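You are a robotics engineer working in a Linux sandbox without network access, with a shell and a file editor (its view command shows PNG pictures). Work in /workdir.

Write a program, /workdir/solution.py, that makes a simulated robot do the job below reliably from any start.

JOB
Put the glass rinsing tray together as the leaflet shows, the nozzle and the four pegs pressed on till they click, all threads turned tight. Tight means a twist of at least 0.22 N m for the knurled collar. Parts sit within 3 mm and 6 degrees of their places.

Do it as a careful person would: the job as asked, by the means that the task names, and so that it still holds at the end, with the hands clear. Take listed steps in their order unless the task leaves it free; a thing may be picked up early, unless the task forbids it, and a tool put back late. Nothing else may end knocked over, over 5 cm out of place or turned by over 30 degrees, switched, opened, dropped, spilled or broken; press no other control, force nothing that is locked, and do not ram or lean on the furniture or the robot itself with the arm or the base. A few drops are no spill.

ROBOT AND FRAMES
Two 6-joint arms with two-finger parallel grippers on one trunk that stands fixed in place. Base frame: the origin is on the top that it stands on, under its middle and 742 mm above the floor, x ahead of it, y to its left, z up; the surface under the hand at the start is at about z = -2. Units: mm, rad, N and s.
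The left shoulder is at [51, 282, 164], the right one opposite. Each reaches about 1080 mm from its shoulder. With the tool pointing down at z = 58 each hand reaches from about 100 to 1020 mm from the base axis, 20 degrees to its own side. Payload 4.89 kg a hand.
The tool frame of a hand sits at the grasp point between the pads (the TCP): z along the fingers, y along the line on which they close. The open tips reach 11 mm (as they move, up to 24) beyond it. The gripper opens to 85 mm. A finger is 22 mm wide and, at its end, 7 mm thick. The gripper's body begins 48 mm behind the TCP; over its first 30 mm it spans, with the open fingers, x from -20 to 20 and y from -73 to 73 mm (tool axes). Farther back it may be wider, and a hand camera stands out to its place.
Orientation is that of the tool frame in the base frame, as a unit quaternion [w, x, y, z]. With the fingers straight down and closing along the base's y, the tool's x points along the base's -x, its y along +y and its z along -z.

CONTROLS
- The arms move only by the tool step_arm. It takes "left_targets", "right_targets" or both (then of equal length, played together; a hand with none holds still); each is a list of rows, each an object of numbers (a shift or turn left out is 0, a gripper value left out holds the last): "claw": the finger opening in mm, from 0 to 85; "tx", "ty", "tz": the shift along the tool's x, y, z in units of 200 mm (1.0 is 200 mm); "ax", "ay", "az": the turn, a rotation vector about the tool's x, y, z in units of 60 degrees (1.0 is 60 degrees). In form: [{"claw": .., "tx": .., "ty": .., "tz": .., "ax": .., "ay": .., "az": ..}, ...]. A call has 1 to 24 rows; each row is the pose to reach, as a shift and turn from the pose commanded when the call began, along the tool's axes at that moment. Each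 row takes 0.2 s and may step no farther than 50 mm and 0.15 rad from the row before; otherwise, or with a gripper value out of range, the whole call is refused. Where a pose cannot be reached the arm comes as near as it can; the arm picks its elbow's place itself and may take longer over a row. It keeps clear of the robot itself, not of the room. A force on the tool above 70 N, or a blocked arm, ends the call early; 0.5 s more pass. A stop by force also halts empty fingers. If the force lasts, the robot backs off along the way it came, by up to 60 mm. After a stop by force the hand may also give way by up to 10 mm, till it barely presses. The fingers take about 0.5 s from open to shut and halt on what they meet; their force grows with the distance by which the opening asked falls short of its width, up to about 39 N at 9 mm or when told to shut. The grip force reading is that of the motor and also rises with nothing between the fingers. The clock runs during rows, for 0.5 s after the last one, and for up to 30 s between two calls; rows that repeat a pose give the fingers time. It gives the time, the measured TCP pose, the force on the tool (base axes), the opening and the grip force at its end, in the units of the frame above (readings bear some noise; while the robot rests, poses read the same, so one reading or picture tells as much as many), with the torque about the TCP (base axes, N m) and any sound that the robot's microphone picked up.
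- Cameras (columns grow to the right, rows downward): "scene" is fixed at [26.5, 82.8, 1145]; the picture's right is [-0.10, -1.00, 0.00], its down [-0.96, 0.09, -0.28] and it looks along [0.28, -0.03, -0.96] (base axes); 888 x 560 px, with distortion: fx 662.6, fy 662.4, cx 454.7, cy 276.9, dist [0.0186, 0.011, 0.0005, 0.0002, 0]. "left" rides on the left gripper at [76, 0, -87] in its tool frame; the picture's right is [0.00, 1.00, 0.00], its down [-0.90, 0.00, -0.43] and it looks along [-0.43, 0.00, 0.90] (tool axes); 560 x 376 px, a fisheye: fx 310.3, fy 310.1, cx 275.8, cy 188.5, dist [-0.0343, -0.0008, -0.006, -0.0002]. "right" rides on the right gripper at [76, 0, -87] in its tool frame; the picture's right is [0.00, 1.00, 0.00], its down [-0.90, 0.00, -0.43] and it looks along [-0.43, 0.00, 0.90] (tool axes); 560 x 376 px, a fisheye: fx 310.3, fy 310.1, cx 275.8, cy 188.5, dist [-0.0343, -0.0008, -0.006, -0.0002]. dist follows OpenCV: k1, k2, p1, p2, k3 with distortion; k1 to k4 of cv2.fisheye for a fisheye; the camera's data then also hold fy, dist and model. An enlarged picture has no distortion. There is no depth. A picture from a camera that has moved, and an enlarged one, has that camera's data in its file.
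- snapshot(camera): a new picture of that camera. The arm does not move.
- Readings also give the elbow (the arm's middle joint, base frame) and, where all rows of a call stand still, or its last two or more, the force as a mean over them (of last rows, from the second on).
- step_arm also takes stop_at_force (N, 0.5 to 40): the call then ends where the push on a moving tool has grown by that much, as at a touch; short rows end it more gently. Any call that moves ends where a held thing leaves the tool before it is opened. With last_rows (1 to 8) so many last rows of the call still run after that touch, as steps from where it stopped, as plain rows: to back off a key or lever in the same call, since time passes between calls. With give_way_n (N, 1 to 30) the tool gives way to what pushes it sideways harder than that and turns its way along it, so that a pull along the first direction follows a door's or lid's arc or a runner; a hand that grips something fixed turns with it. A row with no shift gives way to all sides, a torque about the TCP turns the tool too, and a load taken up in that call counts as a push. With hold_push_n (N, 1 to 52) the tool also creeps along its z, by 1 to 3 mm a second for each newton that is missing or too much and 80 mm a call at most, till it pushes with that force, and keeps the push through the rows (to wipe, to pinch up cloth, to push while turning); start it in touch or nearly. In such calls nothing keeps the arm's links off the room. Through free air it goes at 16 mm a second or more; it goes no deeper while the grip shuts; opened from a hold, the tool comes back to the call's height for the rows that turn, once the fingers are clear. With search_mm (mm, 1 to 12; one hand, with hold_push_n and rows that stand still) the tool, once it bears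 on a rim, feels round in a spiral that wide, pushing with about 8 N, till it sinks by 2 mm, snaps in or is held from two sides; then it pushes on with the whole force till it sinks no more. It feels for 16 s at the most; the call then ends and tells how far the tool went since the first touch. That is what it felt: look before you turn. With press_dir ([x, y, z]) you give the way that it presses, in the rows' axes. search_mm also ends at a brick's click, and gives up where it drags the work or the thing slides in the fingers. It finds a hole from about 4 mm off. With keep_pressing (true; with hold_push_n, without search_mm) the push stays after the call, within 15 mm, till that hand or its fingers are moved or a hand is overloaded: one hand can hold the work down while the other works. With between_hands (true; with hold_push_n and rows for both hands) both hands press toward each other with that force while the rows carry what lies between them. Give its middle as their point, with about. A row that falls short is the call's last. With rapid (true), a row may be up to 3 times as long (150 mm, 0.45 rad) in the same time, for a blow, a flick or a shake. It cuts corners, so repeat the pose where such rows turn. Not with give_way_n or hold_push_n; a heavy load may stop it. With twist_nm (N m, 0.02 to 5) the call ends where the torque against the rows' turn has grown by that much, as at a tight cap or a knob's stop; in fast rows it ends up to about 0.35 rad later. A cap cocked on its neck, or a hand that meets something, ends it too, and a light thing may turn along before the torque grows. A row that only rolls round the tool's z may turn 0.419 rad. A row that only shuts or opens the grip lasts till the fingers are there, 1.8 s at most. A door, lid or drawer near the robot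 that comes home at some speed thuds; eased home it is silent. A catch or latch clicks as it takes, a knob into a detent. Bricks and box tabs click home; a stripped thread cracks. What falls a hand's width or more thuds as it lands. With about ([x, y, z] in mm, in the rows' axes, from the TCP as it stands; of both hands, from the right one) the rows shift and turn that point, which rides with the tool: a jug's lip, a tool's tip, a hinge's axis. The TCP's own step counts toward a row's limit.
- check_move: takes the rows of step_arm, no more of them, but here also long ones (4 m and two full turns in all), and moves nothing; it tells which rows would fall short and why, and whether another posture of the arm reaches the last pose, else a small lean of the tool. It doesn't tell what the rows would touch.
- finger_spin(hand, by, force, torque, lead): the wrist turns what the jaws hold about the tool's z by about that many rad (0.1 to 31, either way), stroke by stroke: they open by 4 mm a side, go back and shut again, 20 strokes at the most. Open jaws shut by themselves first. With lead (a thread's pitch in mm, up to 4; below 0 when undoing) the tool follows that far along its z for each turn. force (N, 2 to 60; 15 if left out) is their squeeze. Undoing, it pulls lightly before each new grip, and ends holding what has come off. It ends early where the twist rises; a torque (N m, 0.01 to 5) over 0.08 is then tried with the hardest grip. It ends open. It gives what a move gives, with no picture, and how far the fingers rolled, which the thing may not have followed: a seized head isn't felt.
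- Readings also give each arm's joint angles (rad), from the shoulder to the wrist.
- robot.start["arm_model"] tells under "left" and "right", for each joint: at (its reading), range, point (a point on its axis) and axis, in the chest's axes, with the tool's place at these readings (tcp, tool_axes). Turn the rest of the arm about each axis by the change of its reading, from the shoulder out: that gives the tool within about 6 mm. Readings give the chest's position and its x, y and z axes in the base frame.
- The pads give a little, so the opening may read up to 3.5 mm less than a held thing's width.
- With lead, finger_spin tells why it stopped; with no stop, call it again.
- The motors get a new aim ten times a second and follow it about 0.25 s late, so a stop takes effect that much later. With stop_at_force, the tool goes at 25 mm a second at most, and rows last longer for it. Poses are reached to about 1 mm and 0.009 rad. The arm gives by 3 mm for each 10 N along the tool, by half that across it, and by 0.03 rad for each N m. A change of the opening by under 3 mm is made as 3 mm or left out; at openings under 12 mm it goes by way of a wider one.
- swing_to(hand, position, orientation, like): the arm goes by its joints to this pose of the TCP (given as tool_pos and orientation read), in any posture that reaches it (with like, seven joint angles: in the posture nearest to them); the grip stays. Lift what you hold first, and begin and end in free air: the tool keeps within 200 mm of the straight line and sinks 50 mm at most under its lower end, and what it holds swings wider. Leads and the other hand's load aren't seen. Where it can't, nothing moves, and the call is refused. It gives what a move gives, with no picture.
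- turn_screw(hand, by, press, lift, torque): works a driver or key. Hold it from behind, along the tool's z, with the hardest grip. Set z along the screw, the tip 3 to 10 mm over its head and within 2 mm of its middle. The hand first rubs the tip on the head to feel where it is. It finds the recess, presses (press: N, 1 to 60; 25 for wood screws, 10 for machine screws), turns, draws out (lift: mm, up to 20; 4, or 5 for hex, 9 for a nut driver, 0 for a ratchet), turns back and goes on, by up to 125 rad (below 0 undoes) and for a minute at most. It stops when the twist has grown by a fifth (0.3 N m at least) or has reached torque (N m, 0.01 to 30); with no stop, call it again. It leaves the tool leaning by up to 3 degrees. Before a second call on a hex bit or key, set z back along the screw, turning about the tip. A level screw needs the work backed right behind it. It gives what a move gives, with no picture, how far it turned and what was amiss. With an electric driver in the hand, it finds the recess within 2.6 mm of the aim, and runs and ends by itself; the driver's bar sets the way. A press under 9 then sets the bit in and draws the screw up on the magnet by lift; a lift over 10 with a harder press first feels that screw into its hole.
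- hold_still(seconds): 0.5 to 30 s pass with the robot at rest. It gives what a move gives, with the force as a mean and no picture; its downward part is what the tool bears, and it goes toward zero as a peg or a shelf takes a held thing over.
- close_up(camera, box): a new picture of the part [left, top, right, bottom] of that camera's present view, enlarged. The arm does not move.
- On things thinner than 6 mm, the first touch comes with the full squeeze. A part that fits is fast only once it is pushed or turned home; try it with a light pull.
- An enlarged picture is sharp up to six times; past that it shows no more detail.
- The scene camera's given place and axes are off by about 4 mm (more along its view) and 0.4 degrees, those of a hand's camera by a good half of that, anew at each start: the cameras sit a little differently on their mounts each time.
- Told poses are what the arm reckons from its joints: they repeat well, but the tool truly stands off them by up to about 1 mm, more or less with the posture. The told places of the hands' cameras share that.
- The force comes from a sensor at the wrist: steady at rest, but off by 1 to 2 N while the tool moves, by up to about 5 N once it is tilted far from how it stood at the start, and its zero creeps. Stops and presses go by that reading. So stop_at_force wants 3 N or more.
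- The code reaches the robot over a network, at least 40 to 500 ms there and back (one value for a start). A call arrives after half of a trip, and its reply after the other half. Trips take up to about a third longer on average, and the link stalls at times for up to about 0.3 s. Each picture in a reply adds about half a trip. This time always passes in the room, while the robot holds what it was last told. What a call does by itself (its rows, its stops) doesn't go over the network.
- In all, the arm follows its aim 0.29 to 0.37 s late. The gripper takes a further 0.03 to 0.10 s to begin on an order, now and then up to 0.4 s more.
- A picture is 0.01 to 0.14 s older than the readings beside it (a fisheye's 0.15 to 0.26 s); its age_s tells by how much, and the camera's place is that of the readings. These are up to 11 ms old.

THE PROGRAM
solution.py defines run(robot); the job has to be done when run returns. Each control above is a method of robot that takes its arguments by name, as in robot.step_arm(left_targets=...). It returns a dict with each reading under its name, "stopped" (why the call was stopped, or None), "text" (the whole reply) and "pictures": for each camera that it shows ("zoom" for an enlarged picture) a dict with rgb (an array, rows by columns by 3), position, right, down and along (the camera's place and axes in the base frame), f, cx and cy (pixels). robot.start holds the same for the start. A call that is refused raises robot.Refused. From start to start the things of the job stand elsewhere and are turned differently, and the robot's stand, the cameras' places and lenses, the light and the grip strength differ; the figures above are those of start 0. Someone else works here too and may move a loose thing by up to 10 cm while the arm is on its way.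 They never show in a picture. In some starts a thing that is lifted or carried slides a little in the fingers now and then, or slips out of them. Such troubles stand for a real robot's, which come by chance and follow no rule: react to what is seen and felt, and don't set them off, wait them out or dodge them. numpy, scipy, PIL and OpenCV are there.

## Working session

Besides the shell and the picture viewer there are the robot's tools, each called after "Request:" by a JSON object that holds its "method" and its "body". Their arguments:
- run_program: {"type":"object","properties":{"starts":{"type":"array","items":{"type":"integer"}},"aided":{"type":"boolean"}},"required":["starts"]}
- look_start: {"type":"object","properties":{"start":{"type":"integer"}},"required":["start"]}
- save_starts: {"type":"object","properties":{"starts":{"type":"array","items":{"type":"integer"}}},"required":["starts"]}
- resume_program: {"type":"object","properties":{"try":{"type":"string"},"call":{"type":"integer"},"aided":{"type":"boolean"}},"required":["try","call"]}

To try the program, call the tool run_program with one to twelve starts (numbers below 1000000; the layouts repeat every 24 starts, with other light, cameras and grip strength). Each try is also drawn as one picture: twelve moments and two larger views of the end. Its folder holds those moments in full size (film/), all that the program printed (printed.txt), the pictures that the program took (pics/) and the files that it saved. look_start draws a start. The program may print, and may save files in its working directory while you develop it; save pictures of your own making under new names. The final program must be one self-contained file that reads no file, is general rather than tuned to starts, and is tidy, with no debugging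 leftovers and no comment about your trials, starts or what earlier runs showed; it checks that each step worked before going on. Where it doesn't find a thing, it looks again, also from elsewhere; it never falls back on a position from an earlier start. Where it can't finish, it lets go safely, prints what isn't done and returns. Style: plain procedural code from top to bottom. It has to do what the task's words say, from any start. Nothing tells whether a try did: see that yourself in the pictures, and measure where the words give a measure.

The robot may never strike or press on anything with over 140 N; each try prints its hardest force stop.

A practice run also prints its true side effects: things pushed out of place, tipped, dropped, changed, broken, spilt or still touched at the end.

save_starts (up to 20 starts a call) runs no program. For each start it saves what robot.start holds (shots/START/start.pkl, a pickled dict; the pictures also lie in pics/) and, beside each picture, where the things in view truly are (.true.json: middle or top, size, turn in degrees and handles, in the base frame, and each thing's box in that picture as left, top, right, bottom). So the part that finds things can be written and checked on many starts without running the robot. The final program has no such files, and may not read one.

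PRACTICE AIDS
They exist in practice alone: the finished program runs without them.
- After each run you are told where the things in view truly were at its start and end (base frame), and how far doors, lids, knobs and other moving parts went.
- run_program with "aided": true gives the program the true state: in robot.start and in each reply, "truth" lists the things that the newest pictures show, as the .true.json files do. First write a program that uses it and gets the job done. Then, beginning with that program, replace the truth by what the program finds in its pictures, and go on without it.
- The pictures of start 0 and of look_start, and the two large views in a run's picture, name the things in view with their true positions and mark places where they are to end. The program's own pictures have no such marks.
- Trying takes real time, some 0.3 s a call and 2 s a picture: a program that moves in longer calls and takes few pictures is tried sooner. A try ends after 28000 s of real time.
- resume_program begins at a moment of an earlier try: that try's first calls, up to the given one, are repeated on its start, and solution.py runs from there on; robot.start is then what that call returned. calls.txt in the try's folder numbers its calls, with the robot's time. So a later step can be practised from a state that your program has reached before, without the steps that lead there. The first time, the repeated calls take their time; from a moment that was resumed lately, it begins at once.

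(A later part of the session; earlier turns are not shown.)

View /workdir/v/a.png

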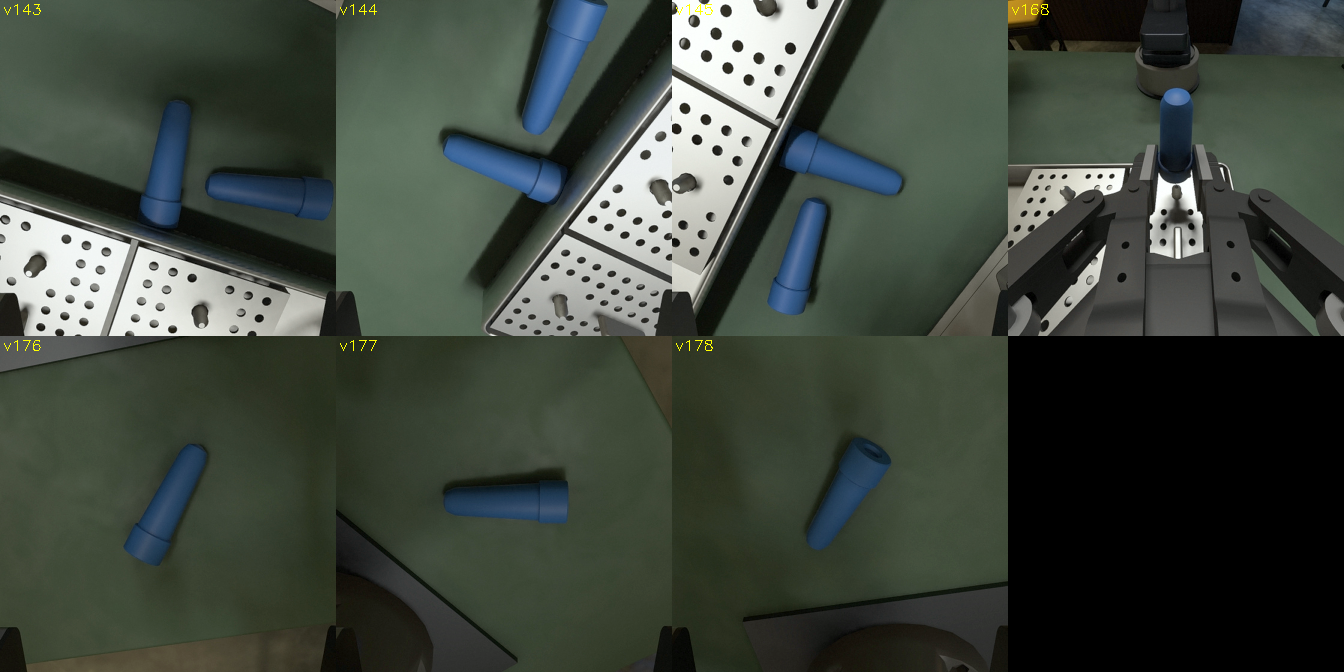

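```bash
cd /workdir && ls && wc -l src/*.py && cat src/05_debug.py src/10_shapes.py src/20_vision.py
```

```text
dev
pics
runs
shots
solution.py
src
start0
v
   63 src/05_debug.py
  188 src/10_shapes.py
  148 src/20_vision.py
  170 src/30_arm.py
  195 src/40_move.py
  141 src/45_find.py
  155 src/48_survey.py
   38 src/50_calibrate.py
  145 src/60_plan.py
  275 src/70_handle.py
   36 src/80_setup.py
  132 src/90_run.py
 1686 total
import pickle as _pk, time as _tm, os as _os  #D
_LOG = {'n': 0, 'v': 0, 't0': _tm.time()}  #D
def _fmt(a):  #D
    import numpy as np  #D
    if isinstance(a, tuple) and len(a) == 2 and getattr(a[1], 'shape', 0) == (3, 3):  #D
        return '%s ax%s yaw%.1f' % (np.round(a[0], 2).tolist(), np.round(a[1][:, 2], 3).tolist(), np.degrees(np.arctan2(a[1][1, 0], a[1][0, 0])))  #D
    if isinstance(a, (np.ndarray, float, np.floating)):  #D
        return str(np.round(a, 2).tolist())  #D
    return str(a)  #D
def log(*a):  #D
    open('log.txt', 'a').write('[%d v%d %ds] ' % (_LOG['n'], _LOG['v'], _tm.time() - _LOG['t0']) + ' '.join(_fmt(x) for x in a) + '\n')  #D
def log_call(job, control, arguments, reply):  #D
    _LOG['n'] += 1  #D
    known = ('clock', 'stop', 'head pan', 'left_', 'right_', 'chest', 'left joints allow', 'right joints allow')  #D
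    extra = [l for l in reply['text'].split('\n') if not l.startswith(known) and 'times; it has' not in l]  #D
    h = arguments.get('hand') or ('left' if 'left_targets' in arguments else 'right' if 'right_targets' in arguments else None)  #D
    if h:  #D
        log('   .', control, h, len(arguments.get(h + '_targets', [])), {k: v for k, v in arguments.items() if 'targets' not in k and k != 'hand'} or '', reply.get(h + '_tool_pos'), 'F', reply.get(h + '_force'), 'T', reply.get(h + '_torque'), 'w', reply.get(h + '_gripper_width'), reply.get(h + '_finger_force'))  #D
    if extra or reply['stopped']:  #D
        log('   !', reply['stopped'], '|', ' ; '.join(extra))  #D
def log_view(job, view):  #D
    _LOG['v'] += 1  #D
    import cv2  #D
    v = dict(view, rgb=cv2.imencode('.jpg', view['rgb'], [cv2.IMWRITE_JPEG_QUALITY, 97, cv2.IMWRITE_JPEG_SAMPLING_FACTOR, cv2.IMWRITE_JPEG_SAMPLING_FACTOR_444])[1], truth=job['now'].get('truth'), n=_LOG['n'], table=job['table'], mount=camera_in_tool(job, view['hand']))  #D
    _pk.dump(v, open('views.pkl', 'ab'))  #D
_NAMES = {'rinser pan': 'pan', 'drain strainer': 'strainer', 'valve stem': 'stem', 'red seal': 'seal', 'black rinser star': 'star', 'drip grid': 'grid', 'knurled collar': 'collar', 'spray nozzle': 'nozzle', 'blue glass peg': 'peg', 'stem holder': 'holder'}  #D
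def log_error(job, what, kind, pose, *more):  #D
    import numpy as np  #D
    m = middle_of(kind, pose)  #D
    T = [t for t in job['now'].get('truth') or [] if _NAMES.get(t['name']) == kind]  #D
    t = min(T, key=lambda t: length(m - t['centre'])) if T else None  #D
    log(what, kind, pose, *more, *(['ERR', np.round(m - t['centre'], 1), 'tilt', t['tilt'], 'yaw', t['yaw']] if t else []))  #D
def log_state(job, name):  #D
    _pk.dump({k: v for k, v in job.items() if k not in ('robot', 'now', 'green')}, open('job_%d.pkl' % _LOG['n'], 'wb'))  #D
    log('=====', name)  #D
_RESUME, _LAST_STEP, _MOST_FAILURES = None, 12, 2  #D
def load_job(robot):  #D
    import glob  #D
    if _RESUME:  #D
        job = _pk.load(open('/workdir/runs/%s/job_%d.pkl' % _RESUME, 'rb'))  #D
        job.update(robot=robot, now=robot.start, failures=0); _LOG['n'] = _RESUME[1]  #D
        return job  #D
import random as _rn  #D
_DROP = {'rows': None, 'p': 0.0, 'kinds': '', 'done': set()}  #D
def arm_drop(job, thing):  #D
    step = sum(t['fast'] for t in job['things'])  #D
    _DROP['rows'] = None  #D
    if step not in _DROP['done'] and (not _DROP['kinds'] or thing['kind'] in _DROP['kinds']):  #D
        _DROP['done'].add(step)  #D
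        if _rn.random() < _DROP['p']:  #D
            _DROP['rows'] = int(2 + _rn.expovariate(1 / 12))  #D
def dropped(job, hand, rows, options):  #D
    thing = carried_by(job, hand)  #D
    if not thing or _DROP['rows'] is None:  #D
        return False  #D
    k = _DROP['rows']  #D
    _DROP['rows'] = k - len(rows) if k >= len(rows) else None  #D
    if k >= len(rows):  #D
        return False  #D
    call(job, 'step_arm', **{hand + '_targets': rows[:k] + [dict(r, claw=thing['width'] + 6.0) for r in rows[k:k + 3]]}, **options)  #D
    set_opening(job, hand, max(thing['width'] - (4 if thing['kind'] == 'seal' else 12), 0))  #D
    log('TEST DROP', thing['kind'], held_pose(job, thing))  #D
    return True  #D
"""Assembles the glass rinsing tray: stem, strainer, seal, collar, star, nozzle, two grids, four pegs.

Lengths are in mm. A pose is a pair (position, axes); a thing's origin is the middle of its foot, z along its axis.
"""
from itertools import combinations, product

import cv2
import numpy as np
from scipy.optimize import least_squares
from scipy.sparse.csgraph import dijkstra
from scipy.spatial.transform import Rotation

X, Y, Z = np.eye(3)
RANDOM = np.random.default_rng(0)


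# ---------------------------------------------------------------- geometry

def turn(vector):
    return Rotation.from_rotvec(vector).as_matrix()


def turn_of(axes):
    return Rotation.from_matrix(axes).as_rotvec()


def length(v):
    return np.sqrt(np.sum(np.square(v), axis=-1))


def unit(v):
    return v / np.maximum(length(v), 1e-9)[..., None]


def heading(v):
    return np.arctan2(v[1], v[0])


def upright(x, y, z, yaw=0.0):
    return np.array([x, y, z], float), turn(Z * yaw)


def tilt_of(pose):
    return np.degrees(np.arccos(np.clip(pose[1][2, 2], -1, 1)))


def is_upright(pose):
    return tilt_of(pose) < 40


def compose(a, b):
    return a[0] + a[1] @ b[0], a[1] @ b[1]


def invert(a):
    return -a[1].T @ a[0], a[1].T


def shifted(pose, shift):
    return pose[0] + shift, pose[1]


def to_base(pose, points):
    return points @ pose[1].T + pose[0]


def to_local(pose, points):
    return (points - pose[0]) @ pose[1]


# ---------------------------------------------------------------- shapes of the things

def block(x, y, z0, z1, half_x=0.0, half_y=0.0, radius=0.0):
    """An upright box whose outline is widened by radius; with no halves it is a cylinder."""
    return [x, y, (z0 + z1) / 2, half_x, half_y, (z1 - z0) / 2, radius]


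def block_distance(points, blocks):
    """Signed distance of each point from the nearest of the blocks."""
    d = np.abs(points[..., None, :] - blocks[:, :3]) - blocks[:, 3:6]
    dx, dy, dz = d[..., 0], d[..., 1], d[..., 2]
    flat = np.hypot(np.maximum(dx, 0), np.maximum(dy, 0)) + np.minimum(np.maximum(dx, dy), 0) - blocks[:, 6]
    return (np.hypot(np.maximum(flat, 0), np.maximum(dz, 0)) + np.minimum(np.maximum(flat, dz), 0)).min(-1)


def gap_to_obstacles(balls, obstacles, far=40.0):
    """The least gap for each row of balls (x, y, z, radius), far at the most. An obstacle is (pose, blocks)."""
    gaps = np.full(balls.shape[:2], float(far))
    for pose, blocks in obstacles:
        local = to_local(pose, balls[..., :3])
        extent = blocks[:, 3:6] + blocks[:, 6:] * [1, 1, 0]
        outside = np.maximum((blocks[:, :3] - extent).min(0) - local, local - (blocks[:, :3] + extent).max(0))
        near = outside.max(-1) - balls[..., 3] < far
        if near.any():
            gaps[near] = np.minimum(gaps[near], block_distance(local[near], blocks) - balls[near][:, 3])
    return gaps.min(1)


def ring(z, radius, x=0.0, y=0.0, count=36):
    """Points of a level circle, each with its tangent."""
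    a = np.linspace(0, 2 * np.pi, count, endpoint=False)
    return np.stack([x + radius * np.cos(a), y + radius * np.sin(a), z + 0 * a, -np.sin(a), np.cos(a), 0 * a], 1)


def line(a, b, count):
    a, b = np.array(a, float), np.array(b, float)
    return np.hstack([np.linspace(a, b, count), np.tile(unit(b - a), (count, 1))])


def rectangle(z, half_x, half_y, corner, count):
    x, y = half_x - corner, half_y - corner
    return np.vstack([line((-x, s * half_y, z), (x, s * half_y, z), count) for s in (-1, 1)]
                     + [line((s * half_x, -y, z), (s * half_x, y, z), count) for s in (-1, 1)])


def flank(z0, r0, z1, r1, count, x=0.0, y=0.0):
    """Sections (x, y, z, radius, slope) of a turned surface, whose outline depends on the view."""
    return np.linspace([x, y, z0, r0, (r1 - r0) / (z1 - z0)], [x, y, z1, r1, (r1 - r0) / (z1 - z0)], count)


def shape(blocks, edges, flanks=()):
    """Blocks stand for a thing's bulk, edges and flanks for its look."""
    corners = np.unique(np.vstack([ring(z + c * half_z, radius, x + a * half_x, y + b * half_y, 16)[:, :3]
                                   for x, y, z, half_x, half_y, half_z, radius in blocks
                                   for a, b, c in product((-1, 1), repeat=3)]), axis=0)
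    height, radius = corners[:, 2].max(), length(corners[:, :2]).max()
    return dict(blocks=np.array(blocks, float), edges=np.vstack(edges), flanks=np.vstack([np.zeros((0, 5)), *flanks]),
                corners=corners, height=height, radius=radius, size=np.hypot(radius, height / 2))


BOSS_X, DRAIN_X, GRID_X, POST_Y = 96.0, -15.0, (-108.0, -15.0), 48.0
POSTS = [(x, y) for x in GRID_X for y in (-POST_Y, POST_Y)]
GRID_HOLES = [(11.0 * i, 11.0 * j) for i in (-3, -2, -1, 1, 2, 3) for j in range(-6, 7) if abs(i) > 1 or abs(j) < 4]

SHAPES = {
    'pan': shape(
        [block(0, 0, 0, 12, 160, 80), block(BOSS_X, 0, 0, 32, radius=15), block(DRAIN_X, 0, 0, 16, radius=20)]
        + [block(0, y, 0, 38, 160, 1.5) for y in (-78.5, 78.5)] + [block(x, 0, 0, 38, 1.5, 80) for x in (-158.5, 158.5)]
        + [block(x, y, 0, 55, radius=4) for x, y in POSTS],
        [ring(34, 14.5, BOSS_X), ring(34, 8, BOSS_X), ring(18, 17, DRAIN_X, count=48), rectangle(38.3, 158, 78, 12, 20)]
        + [ring(55, 1.5, x, y, 12) for x, y in POSTS],
        [flank(42, 4, 50, 4, 5, x, y) for x, y in POSTS]),
    'stem': shape(
        [block(0, 0, 0, 48, radius=6), block(0, 0, 0, 73, radius=4)],
        [ring(73, 2, count=16), ring(49, 5, count=16), ring(48, 6, count=16), ring(0.4, 5.4, count=16)],
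        [flank(3, 6, 47, 6, 18), flank(51, 4, 69, 4, 10)]),
    'holder': shape([block(0, 0, 0, 22, 25, 25)], [rectangle(22, 24.7, 24.7, 2, 12)]),
    'strainer': shape(
        [block(0, 0, 0, 8, radius=15), block(0, 0, 0, 21, radius=6)],
        [ring(8, 15, count=48), ring(8, 6, count=20), ring(20, 6, count=20), ring(21, 5, count=20)],
        [flank(10, 6, 19, 6, 5)]),
    'seal': shape(
        [block(0, 0, 0, 8.3, radius=13)],
        [ring(0.6, 13), ring(8.2, 13), ring(8, 6.7), ring(0.3, 6.7)], [flank(2, 13, 7, 13, 3)]),
    'collar': shape([block(0, 0, 0, 25, radius=21)], [ring(25, 19.8, count=60), ring(25, 6.7)]),
    'star': shape(
        [block(0, 0, 0, 9, radius=48), block(0, 0, 0, 14, radius=12)],
        [ring(9, 47.3, count=48), ring(9, 41.7, count=48), ring(14, 11.4), ring(14, 4.4, count=24)]),
    'nozzle': shape(
        [block(0, 0, 0, 17, radius=9), block(0, 0, 0, 21, radius=6.5)],
        [ring(21, 6.5), ring(21, 0.7, count=6), ring(0.3, 9), ring(17, 9), ring(0, 5.8)],
        [flank(2, 9, 16, 9, 7)]),
    'grid': shape(
        [block(0, 0, 0, 28, 44, 74), block(0, 0, 0, 46, 3, 18)],
        [rectangle(28, 44, 74, 3, 16), ring(28, 5, 0, -POST_Y, 24), ring(28, 5, 0, POST_Y, 24)]
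        + [ring(28, 2.6, x, y, 6) for x, y in GRID_HOLES]),
    'peg': shape(
        [block(0, 0, 0, 17, radius=12), block(0, 0, 0, 42, radius=9.4), block(0, 0, 0, 65, radius=8),
         block(0, 0, 0, 71, radius=5.5)],
        [ring(0.6, 12), ring(16.4, 12), ring(69, 5.5, count=20)],
        [flank(2, 12, 15, 12, 8), flank(19, 10.4, 62, 7.9, 22), flank(65, 7.3, 68, 5.9, 3)]),
}


def middle_of(kind, pose):
    return to_base(pose, Z * SHAPES[kind]['height'] / 2)


def lowest_of(kind, up):
    """How far the thing's lowest point lies above its origin, given the way up in its own frame."""
    return (SHAPES[kind]['corners'] @ up).min()


def resting(kind, x, y, z, yaw, tilt):
    """The pose of a thing that rests with its middle over the point, its axis tilted by so many degrees toward yaw."""
    axes = turn(Z * yaw) @ turn(Y * np.radians(tilt))
    return np.r_[(x, y) - axes[:2, 2] * SHAPES[kind]['height'] / 2, z - lowest_of(kind, axes[2])], axes


# ---------------------------------------------------------------- fitting shapes to pictures
# A view is an enlarged picture with its camera's pose; its axes are right, down and along.

def project(view, points):
    q = to_local(view['pose'], points)
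    return q[..., :2] / np.maximum(q[..., 2:], 1.0) * view['f'] + view['centre']


def on_level(view, pixels, z):
    """Where the rays through these pixels meet the height z."""
    eye, axes = view['pose']
    flat = (np.asarray(pixels, float) - view['centre']) / view['f']
    rays = np.concatenate([flat, np.ones_like(flat[..., :1])], -1) @ axes.T
    return eye + rays * (z - eye[2]) / np.minimum(rays[..., 2:], -1e-3)


def in_picture(view, pixels, border=5):
    return np.all((pixels > border) & (pixels < np.array(view['rgb'].shape[1::-1]) - 1 - border), -1)


def sample(image, pixels):
    return cv2.remap(image, pixels.astype(np.float32), None, cv2.INTER_LINEAR)


def edge_field(rgb):
    """For each pixel, the cosine and sine of twice its edge's direction, weighted from 0 (grain) to 1 (clear edge)."""
    logs = cv2.GaussianBlur(np.log(rgb.astype(np.float32) + 14), (0, 0), 0.9)
    gx, gy = cv2.Sobel(logs, cv2.CV_32F, 1, 0), cv2.Sobel(logs, cv2.CV_32F, 0, 1)
    xx, yy, xy = (gx * gx).sum(2), (gy * gy).sum(2), (gx * gy).sum(2)
    power = xx + yy
    grain = 6 * np.median(power[power > 0]) + 0.01 if power.any() else 1.0
    return np.dstack([xx - yy, 2 * xy]) / (power + np.float32(grain))[..., None]


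def outline(view, kind, pose, screens):
    """The thing's edge points (own frame) that the view can show, and their normals in the picture.

    screens lists what else may hide them, as (pose, blocks).
    """
    form = SHAPES[kind]
    eye = to_local(pose, view['pose'][0])
    middle, radius, slope = form['flanks'][:, :3], form['flanks'][:, 3], form['flanks'][:, 4]
    to_eye = eye - middle
    cosine = (radius + slope * to_eye[:, 2]) / np.maximum(length(to_eye[:, :2]), 1e-6)
    rows = [form['edges']]
    for side in (-1, 1):
        a = np.arctan2(to_eye[:, 1], to_eye[:, 0]) + side * np.arccos(np.clip(cosine, -1, 1))
        out = np.stack([np.cos(a), np.sin(a), 0 * a], 1)
        rows.append(np.hstack([middle + out * radius[:, None], Z + out * slope[:, None]])[np.abs(cosine) < 0.6])
    rows = np.vstack(rows)
    points = to_base(pose, rows[:, :3])
    pixels = project(view, points)
    along = unit(project(view, to_base(pose, rows[:, :3] + 0.01 * rows[:, 3:])) - pixels)
    shown = in_picture(view, pixels)
    rays = view['pose'][0] - points
    far = np.maximum(length(rays)[:, None] - np.arange(40, 150, 5), 110)
    distances = np.hstack([np.tile(np.geomspace(1.5, 110, 26), (len(rays), 1)), far])
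    sight = points[:, None] + unit(rays)[:, None] * distances[..., None]
    shown[shown] = gap_to_obstacles(np.pad(sight[shown], ((0, 0), (0, 0), (0, 1))), screens, 1) > -0.7
    return rows[shown, :3], along[shown] @ [[0, -1], [1, 0]]


def outlines(views, parts, pose, screens):
    """For each view that shows parts (kind, seat) which move as one: the view, their edge points and the normals."""
    screens, seen = [(compose(pose, seat), SHAPES[kind]['blocks']) for kind, seat in parts] + list(screens), []
    for view in views:
        points, normals = zip(*(outline(view, kind, compose(pose, seat), screens + view['screens']) for kind, seat in parts))
        if sum(map(len, points)) >= 20:
            seen.append((view, np.vstack([to_base(seat, own) for (_, seat), own in zip(parts, points)]), np.vstack(normals)))
    return seen


def nudged(pose, pivot, step):
    """The pose after a shift step[:3] and a turn step[3:] about the pivot."""
    spin = turn(step[3:])
    return pivot + spin @ (pose[0] - pivot) + step[:3], spin @ pose[1]


def pixel_slopes(view, pose, pivot, points):
    """The points' pixels, and how they move with each of the six ways of nudging the pose."""
    pixels = project(view, to_base(pose, points))
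    moved = [project(view, to_base(nudged(pose, pivot, step), points)) for step in 1e-4 * np.eye(6)]
    return pixels, (np.stack(moved, -1) - pixels[..., None]) / 1e-4


def nearest_edges(view, pixels, normals):
    """For each pixel, how far along its normal the picture's edge lies, and whether there is one."""
    steps = np.arange(-3.5, 3.6, 0.5)
    profile = sample(view['smooth'], pixels[:, None] + normals[:, None] * steps[:, None])
    slope = length(profile[:, 2:] - profile[:, :-2])
    left, mid, right = slope[:, :-2], slope[:, 1:-1], slope[:, 2:]
    merit = np.where((mid >= left) & (mid > right), np.sqrt(mid) * np.exp(-steps[2:-2] ** 2 / 4), 0)
    at = np.arange(len(pixels)), merit.argmax(1)
    bend = np.maximum(2 * mid[at] - left[at] - right[at], 1e-6)
    offset = steps[2:-2][at[1]] + np.clip(0.25 * (right[at] - left[at]) / bend, -0.25, 0.25)
    field = sample(view['field'], (pixels + normals * offset[:, None])[None])[0]
    return offset, (merit[at] > 0) & ((field * doubled(normals)).sum(1) > 0.25)


def doubled(normals):
    return np.stack([normals[..., 0] ** 2 - normals[..., 1] ** 2, 2 * normals[..., 0] * normals[..., 1]], -1)


def blurred_field(view, blur):
    """The picture's edge field, blurred over about that many pixels."""
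    grade = int(np.clip(round(np.log(blur / 0.6) / np.log(1.4)), 0, 8))
    if ('field', grade) not in view:
        view['field', grade] = cv2.GaussianBlur(view['field'], (0, 0), 0.6 * 1.4 ** grade)
    return view['field', grade]


def rough_step(seen, pose, pivot, spread):
    """The nudge that lays the outlines roughly on the pictures' edges, found by ever finer tries."""
    motions = [pixel_slopes(view, pose, pivot, points) for view, points, _ in seen]
    blur = max(np.sqrt(np.square(slopes * spread).sum((1, 2)).mean()) for _, slopes in motions) / 5
    best, scale = np.zeros((1, 6)), 1.0
    while scale * blur > 0.25:
        tries = np.vstack([best, best[np.arange(600) % len(best)] + RANDOM.normal(size=(600, 6)) * spread * scale])
        merit = sum((sample(blurred_field(view, scale * blur), pixels + np.moveaxis(slopes @ tries.T, 2, 0))
                     * doubled(normals)).sum((1, 2)) for (view, _, normals), (pixels, slopes) in zip(seen, motions))
        best, scale = tries[np.argsort(-merit)[:12]], scale * 0.55
    return best[0]


def fit(views, kind, pose, spread, screens=(), riders=()):
    """Moves the pose until the thing's edges lie on the pictures'; gives it and the share of edges that were found.

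    spread is how unsure the pose is: three shifts and three turns in the axes that the poses are given in.
    riders are the parts (kind, seat) that are fast on the thing.
    """
    parts, spread, pivot = [(kind, upright(0, 0, 0)), *riders], np.array(spread, float), middle_of(kind, pose)
    seen = outlines(views, parts, pose, screens)
    if not seen:
        return pose, 0.0
    step = rough_step(seen, pose, pivot, spread)
    seen = outlines(views, parts, nudged(pose, pivot, step), screens)
    for _ in range(6):
        stiffness, pull, hits = np.eye(6), -step / np.maximum(spread, 1e-9), []
        for view, points, normals in seen:
            pixels, slopes = pixel_slopes(view, nudged(pose, pivot, step), pivot + step[:3], points)
            offset, found = nearest_edges(view, pixels, normals)
            weight, a = found / (1 + (offset / 0.7) ** 2), np.einsum('ni,nij->nj', normals, slopes) * spread
            stiffness, pull = stiffness + a.T @ (a * weight[:, None]), pull + a.T @ (weight * offset)
            hits += list(found & (np.abs(offset) < max(1.2, 0.25 * view['f'] / length(pivot - view['pose'][0]))))
            view['last'] = (pixels, normals, offset, found, points)  #D
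        step = step + spread * np.linalg.solve(stiffness, pull)
    return nudged(pose, pivot, step), float(np.sum(hits) / max(len(hits), 40 * len(views)))
```

```bash
cd /workdir && cat src/45_find.py src/48_survey.py
```

```text
# ---------------------------------------------------------------- finding the room and the things in pictures

LEAFLET = np.array([block(0, 158, -170, 6, 214, 162)])
COLOURS = {**dict.fromkeys(SHAPES, 'plain'), 'peg': 'blue', 'seal': 'red', 'stem': 'brass', 'nozzle': 'brass'}
# The height and the radii of the circles by which a plain part is spotted while it stands upright.
CIRCLES = {'collar': (25, (6.7, 19.8)), 'strainer': (8, (15,)), 'star': (9, (41.7, 47.3))}
PAINTED = {'pan': ring(12, 35, DRAIN_X), 'holder': ring(22, 19), 'stem': line((0, 0, 22), (0, 0, 68), 12),
           'strainer': ring(8, 8), 'seal': ring(8, 10), 'collar': ring(25, 13), 'star': ring(9, 44.5),
           'nozzle': ring(13, 7), 'grid': ring(28, 41), 'peg': line((0, 0, 5), (0, 0, 66), 12)}


def tints(rgb):
    """For each pixel, its red and its blue against its green."""
    logs = np.log(cv2.GaussianBlur(rgb.astype(np.float32), (0, 0), 1.2) + 4)
    return logs[..., ::2] - logs[..., 1:2]


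def table_tint(views):
    every = np.concatenate([view['tints'][::8, ::8].reshape(-1, 2) for view in views])
    greenness = -every @ [1.0, 0.6] - np.abs(every[:, 0] - every[:, 1] - 0.12)
    return np.median(every[greenness > np.quantile(greenness, 0.6)], 0)


def painted(job, view, colour):
    """Which pixels have the colour, judged against the table's green."""
    if 'colours' not in view:
        red, blue = np.moveaxis(view['tints'] - job['table_tint'][view['hand']], 2, 0)
        green = (red + 0.3 * np.abs(blue) < 0.11) & (np.abs(blue) < 0.2)
        view['colours'] = dict(green=green, plain=~green & (red > 0) & (red < 0.5) & (np.abs(blue) < 0.45), blue=blue > 0.47,
                               red=(red > 0.65) & (blue > -0.45), brass=(blue < -0.3) & (red > 0.17) & (red < 0.8))
    return view['colours'][colour].astype(np.uint8)


def wall_at(x, y, yaw):
    return upright(x, y, 0, yaw), np.array([block(500, 0, -100, 2000, 500, 3000)])


def measure_room(job, views):
    """Finds the table's outline, the wall along its far edge, and the leaflet that leans back in front of the wall."""
    cell = 4.0
    points = np.stack(np.meshgrid(np.arange(-100, 1000, cell), np.arange(-900, 900, cell), [job['table']]), -1)[:, :, 0]
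    green = np.zeros(points.shape[:2], np.uint8)
    for view in views:
        green |= cv2.morphologyEx(sample(painted(job, view, 'green'), project(view, points)), cv2.MORPH_OPEN, np.ones((4, 4)))
    labels = cv2.connectedComponents(cv2.erode(green, np.ones((5, 5))))[1]
    patches = [i for i in np.unique(labels[length(points - [300, 0, 0]) < 350]) if i and np.sum(labels == i) > 100]
    if not patches:
        raise RuntimeError('the table was not seen')
    top = points[np.isin(labels, patches), :2]
    edges = []
    for yaw in np.radians(np.arange(-18, 19)):
        depths = top @ [np.cos(yaw), np.sin(yaw)]
        for depth in depths.max() - np.arange(0, 90, 3):
            edges.append((np.sum(np.sign(depth - depths[np.abs(depths - depth) < 12])), (depth + 6) / np.cos(yaw), 0, yaw))
    wall = wall_at(*max(edges)[1:])

    patch = np.stack(np.meshgrid(*[np.arange(-65, 66) * cell] * 2, [0.0]), -1)[:, :, 0]
    allowed = (to_local(wall[0], points)[..., 0] < -140) & (points[..., 0] > 300)
    matches = []
    for yaw in np.radians(np.arange(-30, 31)):
        local = patch @ turn(Z * yaw)
        outside = np.maximum(-local[..., 0], np.abs(local[..., 1]) - 210)
        border = np.sign(outside) * (np.abs(outside) < 24) * (local[..., 0] < 80)
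        merit = cv2.filter2D(green - np.float32(0.5), -1, border) * allowed
        matches.append((merit.max(), *points.reshape(-1, 3)[merit.argmax()], yaw - np.pi / 2))
    leaflet = compose(upright(*max(matches)[1:]), (np.zeros(3), turn(X * np.radians(57))))
    job['table_corners'], job['room'] = cv2.convexHull(top.astype(np.float32)), [wall, (leaflet, LEAFLET)]
    job['green'] = green  #D
    log('room', wall[0], leaflet)  #D


def ring_spots(view, z, radii, least, most=4):
    """Middles of the level circles with these radii that the picture shows at the height z, the clearest first."""
    corners = on_level(view, np.array([[0, 0], [0, 1], [1, 0], [1, 1], [.5, .5]]) * view['rgb'].shape[1::-1], z)
    low, high = np.maximum(corners.min(0), corners[4] - 260), np.minimum(corners.max(0), corners[4] + 260)
    points = np.stack(np.meshgrid(np.arange(low[0], high[0]), np.arange(low[1], high[1]), [z]), -1)[:, :, 0]
    pixels = project(view, points)
    field = edge_field(sample(cv2.GaussianBlur(view['rgb'], (0, 0), 0.8), pixels)) * in_picture(view, pixels)[..., None]
    offsets = np.moveaxis(np.mgrid[:2 * int(max(radii)) + 5, :2 * int(max(radii)) + 5][::-1], 0, 2) - int(max(radii)) - 2
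    bands = [np.exp(-(length(offsets) - radius) ** 2) for radius in radii]
    weight = sum(band / band.sum() for band in bands) / len(bands)
    merit = sum(cv2.filter2D(field[..., i], -1, weight * doubled(unit(offsets))[..., i], borderType=cv2.BORDER_CONSTANT)
                for i in (0, 1))
    peaks = (merit > least) & (merit == cv2.dilate(merit, np.ones((9, 9))))
    return points[peaks][np.argsort(-merit[peaks])[:most]]


def colour_spots(job, view, kind, z):
    """Middle and long direction, at the height z, of each patch of about this kind's colour and size that is no known thing."""
    mask = cv2.morphologyEx(painted(job, view, COLOURS[kind]), cv2.MORPH_CLOSE, np.ones((7, 7)))
    for thing in job['things']:
        if thing['pose'] is not None and COLOURS[thing['kind']] == COLOURS[kind]:
            corners = project(view, to_base(thing['pose'], SHAPES[thing['kind']]['corners']))
            cv2.fillConvexPoly(mask, cv2.convexHull(np.clip(corners, -9000, 9000).astype(np.int32)), 0)
    labels = cv2.connectedComponents(cv2.morphologyEx(mask, cv2.MORPH_OPEN, np.ones((5, 5))))[1]
    area, spots = SHAPES[kind]['radius'] * (SHAPES[kind]['height'] + 1.5 * SHAPES[kind]['radius']), []
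    for i in np.flatnonzero(np.bincount(labels.ravel())[1:] > 60) + 1:
        points = on_level(view, np.argwhere(labels == i)[:, ::-1], z)
        if 0.13 < len(points) * (length(points.mean(0) - view['pose'][0]) / view['f']) ** 2 / area < 3:
            spots.append((points.mean(0), heading(np.linalg.eigh(np.cov(points[:, :2].T))[1][:, 1])))
    return spots


def guesses(job, view, kind, z, tilt):
    """Rough poses of what may be a thing of this kind that rests at the height z with this tilt."""
    if kind == 'pan':
        return [shifted(upright(*boss[:2], z, heading(boss - drain)), -BOSS_X * unit((boss - drain) * [1, 1, 0]))
                for boss, drain in product(ring_spots(view, z + 34, (8, 14.5), 0.35), ring_spots(view, z + 18, (17,), 0.35))
                if abs(length((boss - drain)[:2]) - BOSS_X + DRAIN_X) < 6]
    if kind == 'grid':
        return [upright(*(a + b)[:2] / 2, z, heading(a - b) + np.pi / 2)
                for a, b in combinations(ring_spots(view, z + 28, (5.2,), 0.5, 12), 2) if abs(length(a - b) - 2 * POST_Y) < 4]
    if kind == 'holder':
        return [upright(*spot[:2], z, yaw) for spot, _ in colour_spots(job, view, 'stem', z + 44) for yaw in np.arange(4) * np.pi / 8]
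    if kind in CIRCLES and tilt == 0:
        return [upright(*spot[:2], z) for spot in ring_spots(view, z + CIRCLES[kind][0], CIRCLES[kind][1], 0.25)]
    middle = middle_of(kind, resting(kind, 0, 0, z, 0, tilt))
    turns = np.radians(np.arange(0, 360, 360 if tilt % 180 == 0 else 180 if kind in ('peg', 'stem') else 24))
    return [resting(kind, *spot[:2], z, yaw + more, tilt) for spot, yaw in colour_spots(job, view, kind, middle[2]) for more in turns]


def spoke_yaw(view, pose):
    """The star's pose, turned so that a spoke lies along its x."""
    circles = np.stack([ring(8, radius, count=180)[:, :3] for radius in (22, 28, 34)])
    shade = np.log(sample(view['rgb'], project(view, to_base(pose, circles)))[..., 1] + 8.0).mean(0)
    return pose[0], pose[1] @ turn(Z * np.angle(-np.fft.fft(shade)[6].conj()) / 6)


def colour_share(job, views, kind, pose):
    points = to_base(pose, PAINTED[kind][None, :, :3])
    return np.median([sample(painted(job, view, COLOURS[kind]), project(view, points)).mean() for view in views])


def likeness(job, views, kind, pose, spreads, screens, riders=(), least_colour=0.0):
    """Fits the thing to the pictures; gives its pose and how well its edges and its colour agree, from 0 to 1."""
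    for spread in spreads:
        pose, share = fit(views, kind, pose, spread, screens, riders)
    colour = np.clip(1.5 * colour_share(job, views, kind, pose), least_colour, 1)
    return spoke_yaw(views[0], pose) if kind == 'star' else pose, share * colour


# ---------------------------------------------------------------- keeping track of the things
# A thing has a kind and a pose (None while it is missing). A carried one has a hand and a hold, its pose in the
# tool's frame; one that is built in has a seat, its pose in the pan's frame.

KINDS = ['pan', 'holder', 'stem', 'strainer', 'seal', 'collar', 'star', 'nozzle'] + ['grid'] * 2 + ['peg'] * 4
TILES = [(530, 540), (330, 560), (150, 590), (230, 400), (330, 330), (540, 330), (520, 110), (330, 130), (240, 0),
         (130, 130), (90, 230)]
# The tilts in degrees at which things come to rest, the usual one first, and the heights at which a fallen part is sought.
TILTS = {**dict.fromkeys(SHAPES, (0,)), 'peg': (94.3, 0), 'stem': (90, 0), 'strainer': (0, 125, 90), 'seal': (0, 90),
         'collar': (0, 90, 180), 'nozzle': (0, 90, 180)}
HEIGHTS = (0, 4, 12, 21, 31, 41, 52, 64, 78)
LIKE_ENOUGH = 0.5


def first(job, kind):
    return next(thing for thing in job['things'] if thing['kind'] == kind)


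def set_pose(job, thing, pose):
    """Notes where a thing is, and with it what stands in it."""
    thing['pose'] = pose
    for part in job['things']:
        if part['seat'] is not None and part['base'] == thing['kind']:
            part['pose'] = None if pose is None else compose(pose, part['seat'])


def lose(job, thing, point):
    """Notes that a thing is no longer where it was thought to be, and where to look for it first."""
    thing.update(hand=None, base=None, seat=None, fast=False)
    set_pose(job, thing, None)
    job['lost_at'] = point


def missing(job):
    return [thing for thing in job['things'] if thing['pose'] is None and thing['seat'] is None]


def rides_on(part, thing):
    return part['fast'] and part['base'] == thing['kind']


def screens_of(job, thing):
    """All else that may hide this thing from a camera."""
    return [(compose(tool_pose(job, other['hand']), other['hold']) if other['hand'] else other['pose'],
             SHAPES[other['kind']]['blocks']) for other in job['things']
            if other is not thing and other['pose'] is not None and not rides_on(other, thing)]


def is_new(job, view, kind, pose, askew):
    """Whether a sighting is over the table, not merely a known thing of the same look, nor where another one is."""
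    middle, eye = middle_of(kind, pose), view['pose'][0]
    if (cv2.pointPolygonTest(job['table_corners'], middle[:2].tolist(), True) < -15
            or gap_to_obstacles(np.c_[np.linspace(middle, eye, 30), np.zeros(30)][None], job['room'] + CAMERA_POST) < -5):
        return False
    sight = np.c_[middle + np.outer(np.arange(-90, 91, 3), unit(eye - middle)), np.zeros(61)][:, None]
    for other in job['things']:
        if other['pose'] is not None:
            gaps = gap_to_obstacles(sight, [(other['pose'], SHAPES[other['kind']]['blocks'])])
            alike = other['kind'] == kind or COLOURS[other['kind']] == COLOURS[kind] != 'plain'
            if alike and gaps.min() < 3 or not askew and gaps[30] < 4:
                return False
    return True


def sightings(job, views, thing, fallen):
    """What may be the thing in these pictures of one place. A fallen part may rest in any way, also askew on others."""
    kind, others, found = thing['kind'], screens_of(job, thing), []
    for view, (tilt, height) in product(views, product(TILTS[kind], HEIGHTS) if fallen else [(TILTS[kind][0], 0)]):
        usual = (4, 2.4 / SHAPES[kind]['size']) if tilt % 180 else (2.5, 0)
        shift, spin = {'pan': (1.5, 0.02), 'grid': (1, 0.02), 'holder': (5, 0.12)}.get(kind, usual)
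        spreads = [(shift, shift, job['table_spread'], 0, 0, spin)]
        if height:
            spreads = [(3, 3, 4, 0.17, 0.17, 0.05 + spin), (1, 1, 2, 0.07, 0.07, 0.02)]
        for pose in guesses(job, view, kind, job['table'] + height, tilt):
            borne = not height or gap_to_obstacles(load_balls(kind, pose)[None], others) < 10
            if borne and colour_share(job, views, kind, pose) > 0.1 and is_new(job, view, kind, pose, height > 0):
                pose, merit = likeness(job, views, kind, pose, spreads, others, least_colour=0.8 * (height > 0))
                merit -= 0.08 * (height > 0) + 0.05 * (tilt != TILTS[kind][0])
                found.append(dict(merit=merit, view=view, kind=kind, pose=pose, askew=height > 0))
    return found


def adopt(job, found):
    """Gives each missing thing the best new sighting of its kind."""
    for seen in sorted(found, key=lambda seen: -seen['merit']):
        thing = next((thing for thing in missing(job) if thing['kind'] == seen['kind']), None)
        if thing and seen['merit'] > LIKE_ENOUGH and is_new(job, seen['view'], seen['kind'], seen['pose'], seen['askew']):
            set_pose(job, thing, seen['pose'])
            thing['askew'] = seen['askew']
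            log_error(job, 'found', seen['kind'], seen['pose'], seen['merit'], seen['askew'])  #D


def scan(job, views, fallen):
    """The sightings of all that is missing, picture by picture."""
    sought = {thing['kind']: thing for thing in missing(job)}
    return [seen for view in views for kind in sought for seen in sightings(job, [view], sought[kind], fallen and kind in GRIPS)]


def survey(job, variety):
    """Pictures the whole table with both hand cameras."""
    views = []
    for hand, side in SIDE.items():
        make_room(job, hand)
        for x, y in TILES:
            views += look_from_above(job, hand, np.array([x, side * y, job['table']]), 180, variety)
    return views


def nearest_first(point):
    return sorted(SIDE, key=lambda hand: -SIDE[hand] * point[1])


def examine(job, thing, middle):
    """Looks from three sides at what may be a missing thing, to learn whether it is and how it rests."""
    size = SHAPES[thing['kind']]['size']
    for hand in nearest_first(middle):
        make_room(job, hand)
        set_opening(job, hand, WIDE_OPEN)
        views = look_round(job, hand, middle, size + 50, 3, viewpoints(job, hand, middle, 210 + size, (0.15, 0.5)))
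        if views:
            found = sightings(job, views, thing, thing['kind'] in GRIPS)
            log('examined', thing['kind'], middle, sorted({(round(tilt_of(s['pose']) / 30) * 30, s['askew']): round(s['merit'], 2) for s in sorted(found, key=lambda s: s['merit'])}.items(), key=lambda i: -i[1])[:5])  #D
            return adopt(job, found)


def search(job, point):
    """Looks for what is missing: round the point from several sides, then all over the table."""
    near, far = nearest_first(point)
    for hand, variety in ((near, 0), (near, 6), (far, 0), (None, 3)):
        if hand:
            make_room(job, hand)
            set_opening(job, hand, WIDE_OPEN)
        views = look_from_above(job, hand, np.r_[point[:2], job['table']], 190, variety) if hand else survey(job, variety)
        tried = []
        for seen in sorted(scan(job, views, True), key=lambda seen: -seen['merit']):
            middle = middle_of(seen['kind'], seen['pose'])
            thing = next((thing for thing in missing(job) if thing['kind'] == seen['kind']), None)
            if thing and seen['merit'] > 0.3 and len(tried) < 1 + len(views) ** 0.5 and all(length((middle - other)[:2]) > 40 for other in tried):
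                tried.append(middle)
                examine(job, thing, middle)
        if not missing(job):
            return
    raise RuntimeError('the %s was not found' % missing(job)[0]['kind'])


def confirm(job, views, thing, *spreads):
    """Corrects a resting thing's pose by the pictures; tells whether it is there."""
    riders = [(part['kind'], part['seat']) for part in job['things'] if rides_on(part, thing)]
    pose, merit = likeness(job, views, thing['kind'], thing['pose'], spreads, screens_of(job, thing), riders, 0.85)
    log_error(job, 'confirm', thing['kind'], pose, merit, 'moved', pose[0] - thing['pose'][0])  #D
    if merit > LIKE_ENOUGH:
        set_pose(job, thing, pose)
    return merit > LIKE_ENOUGH
```

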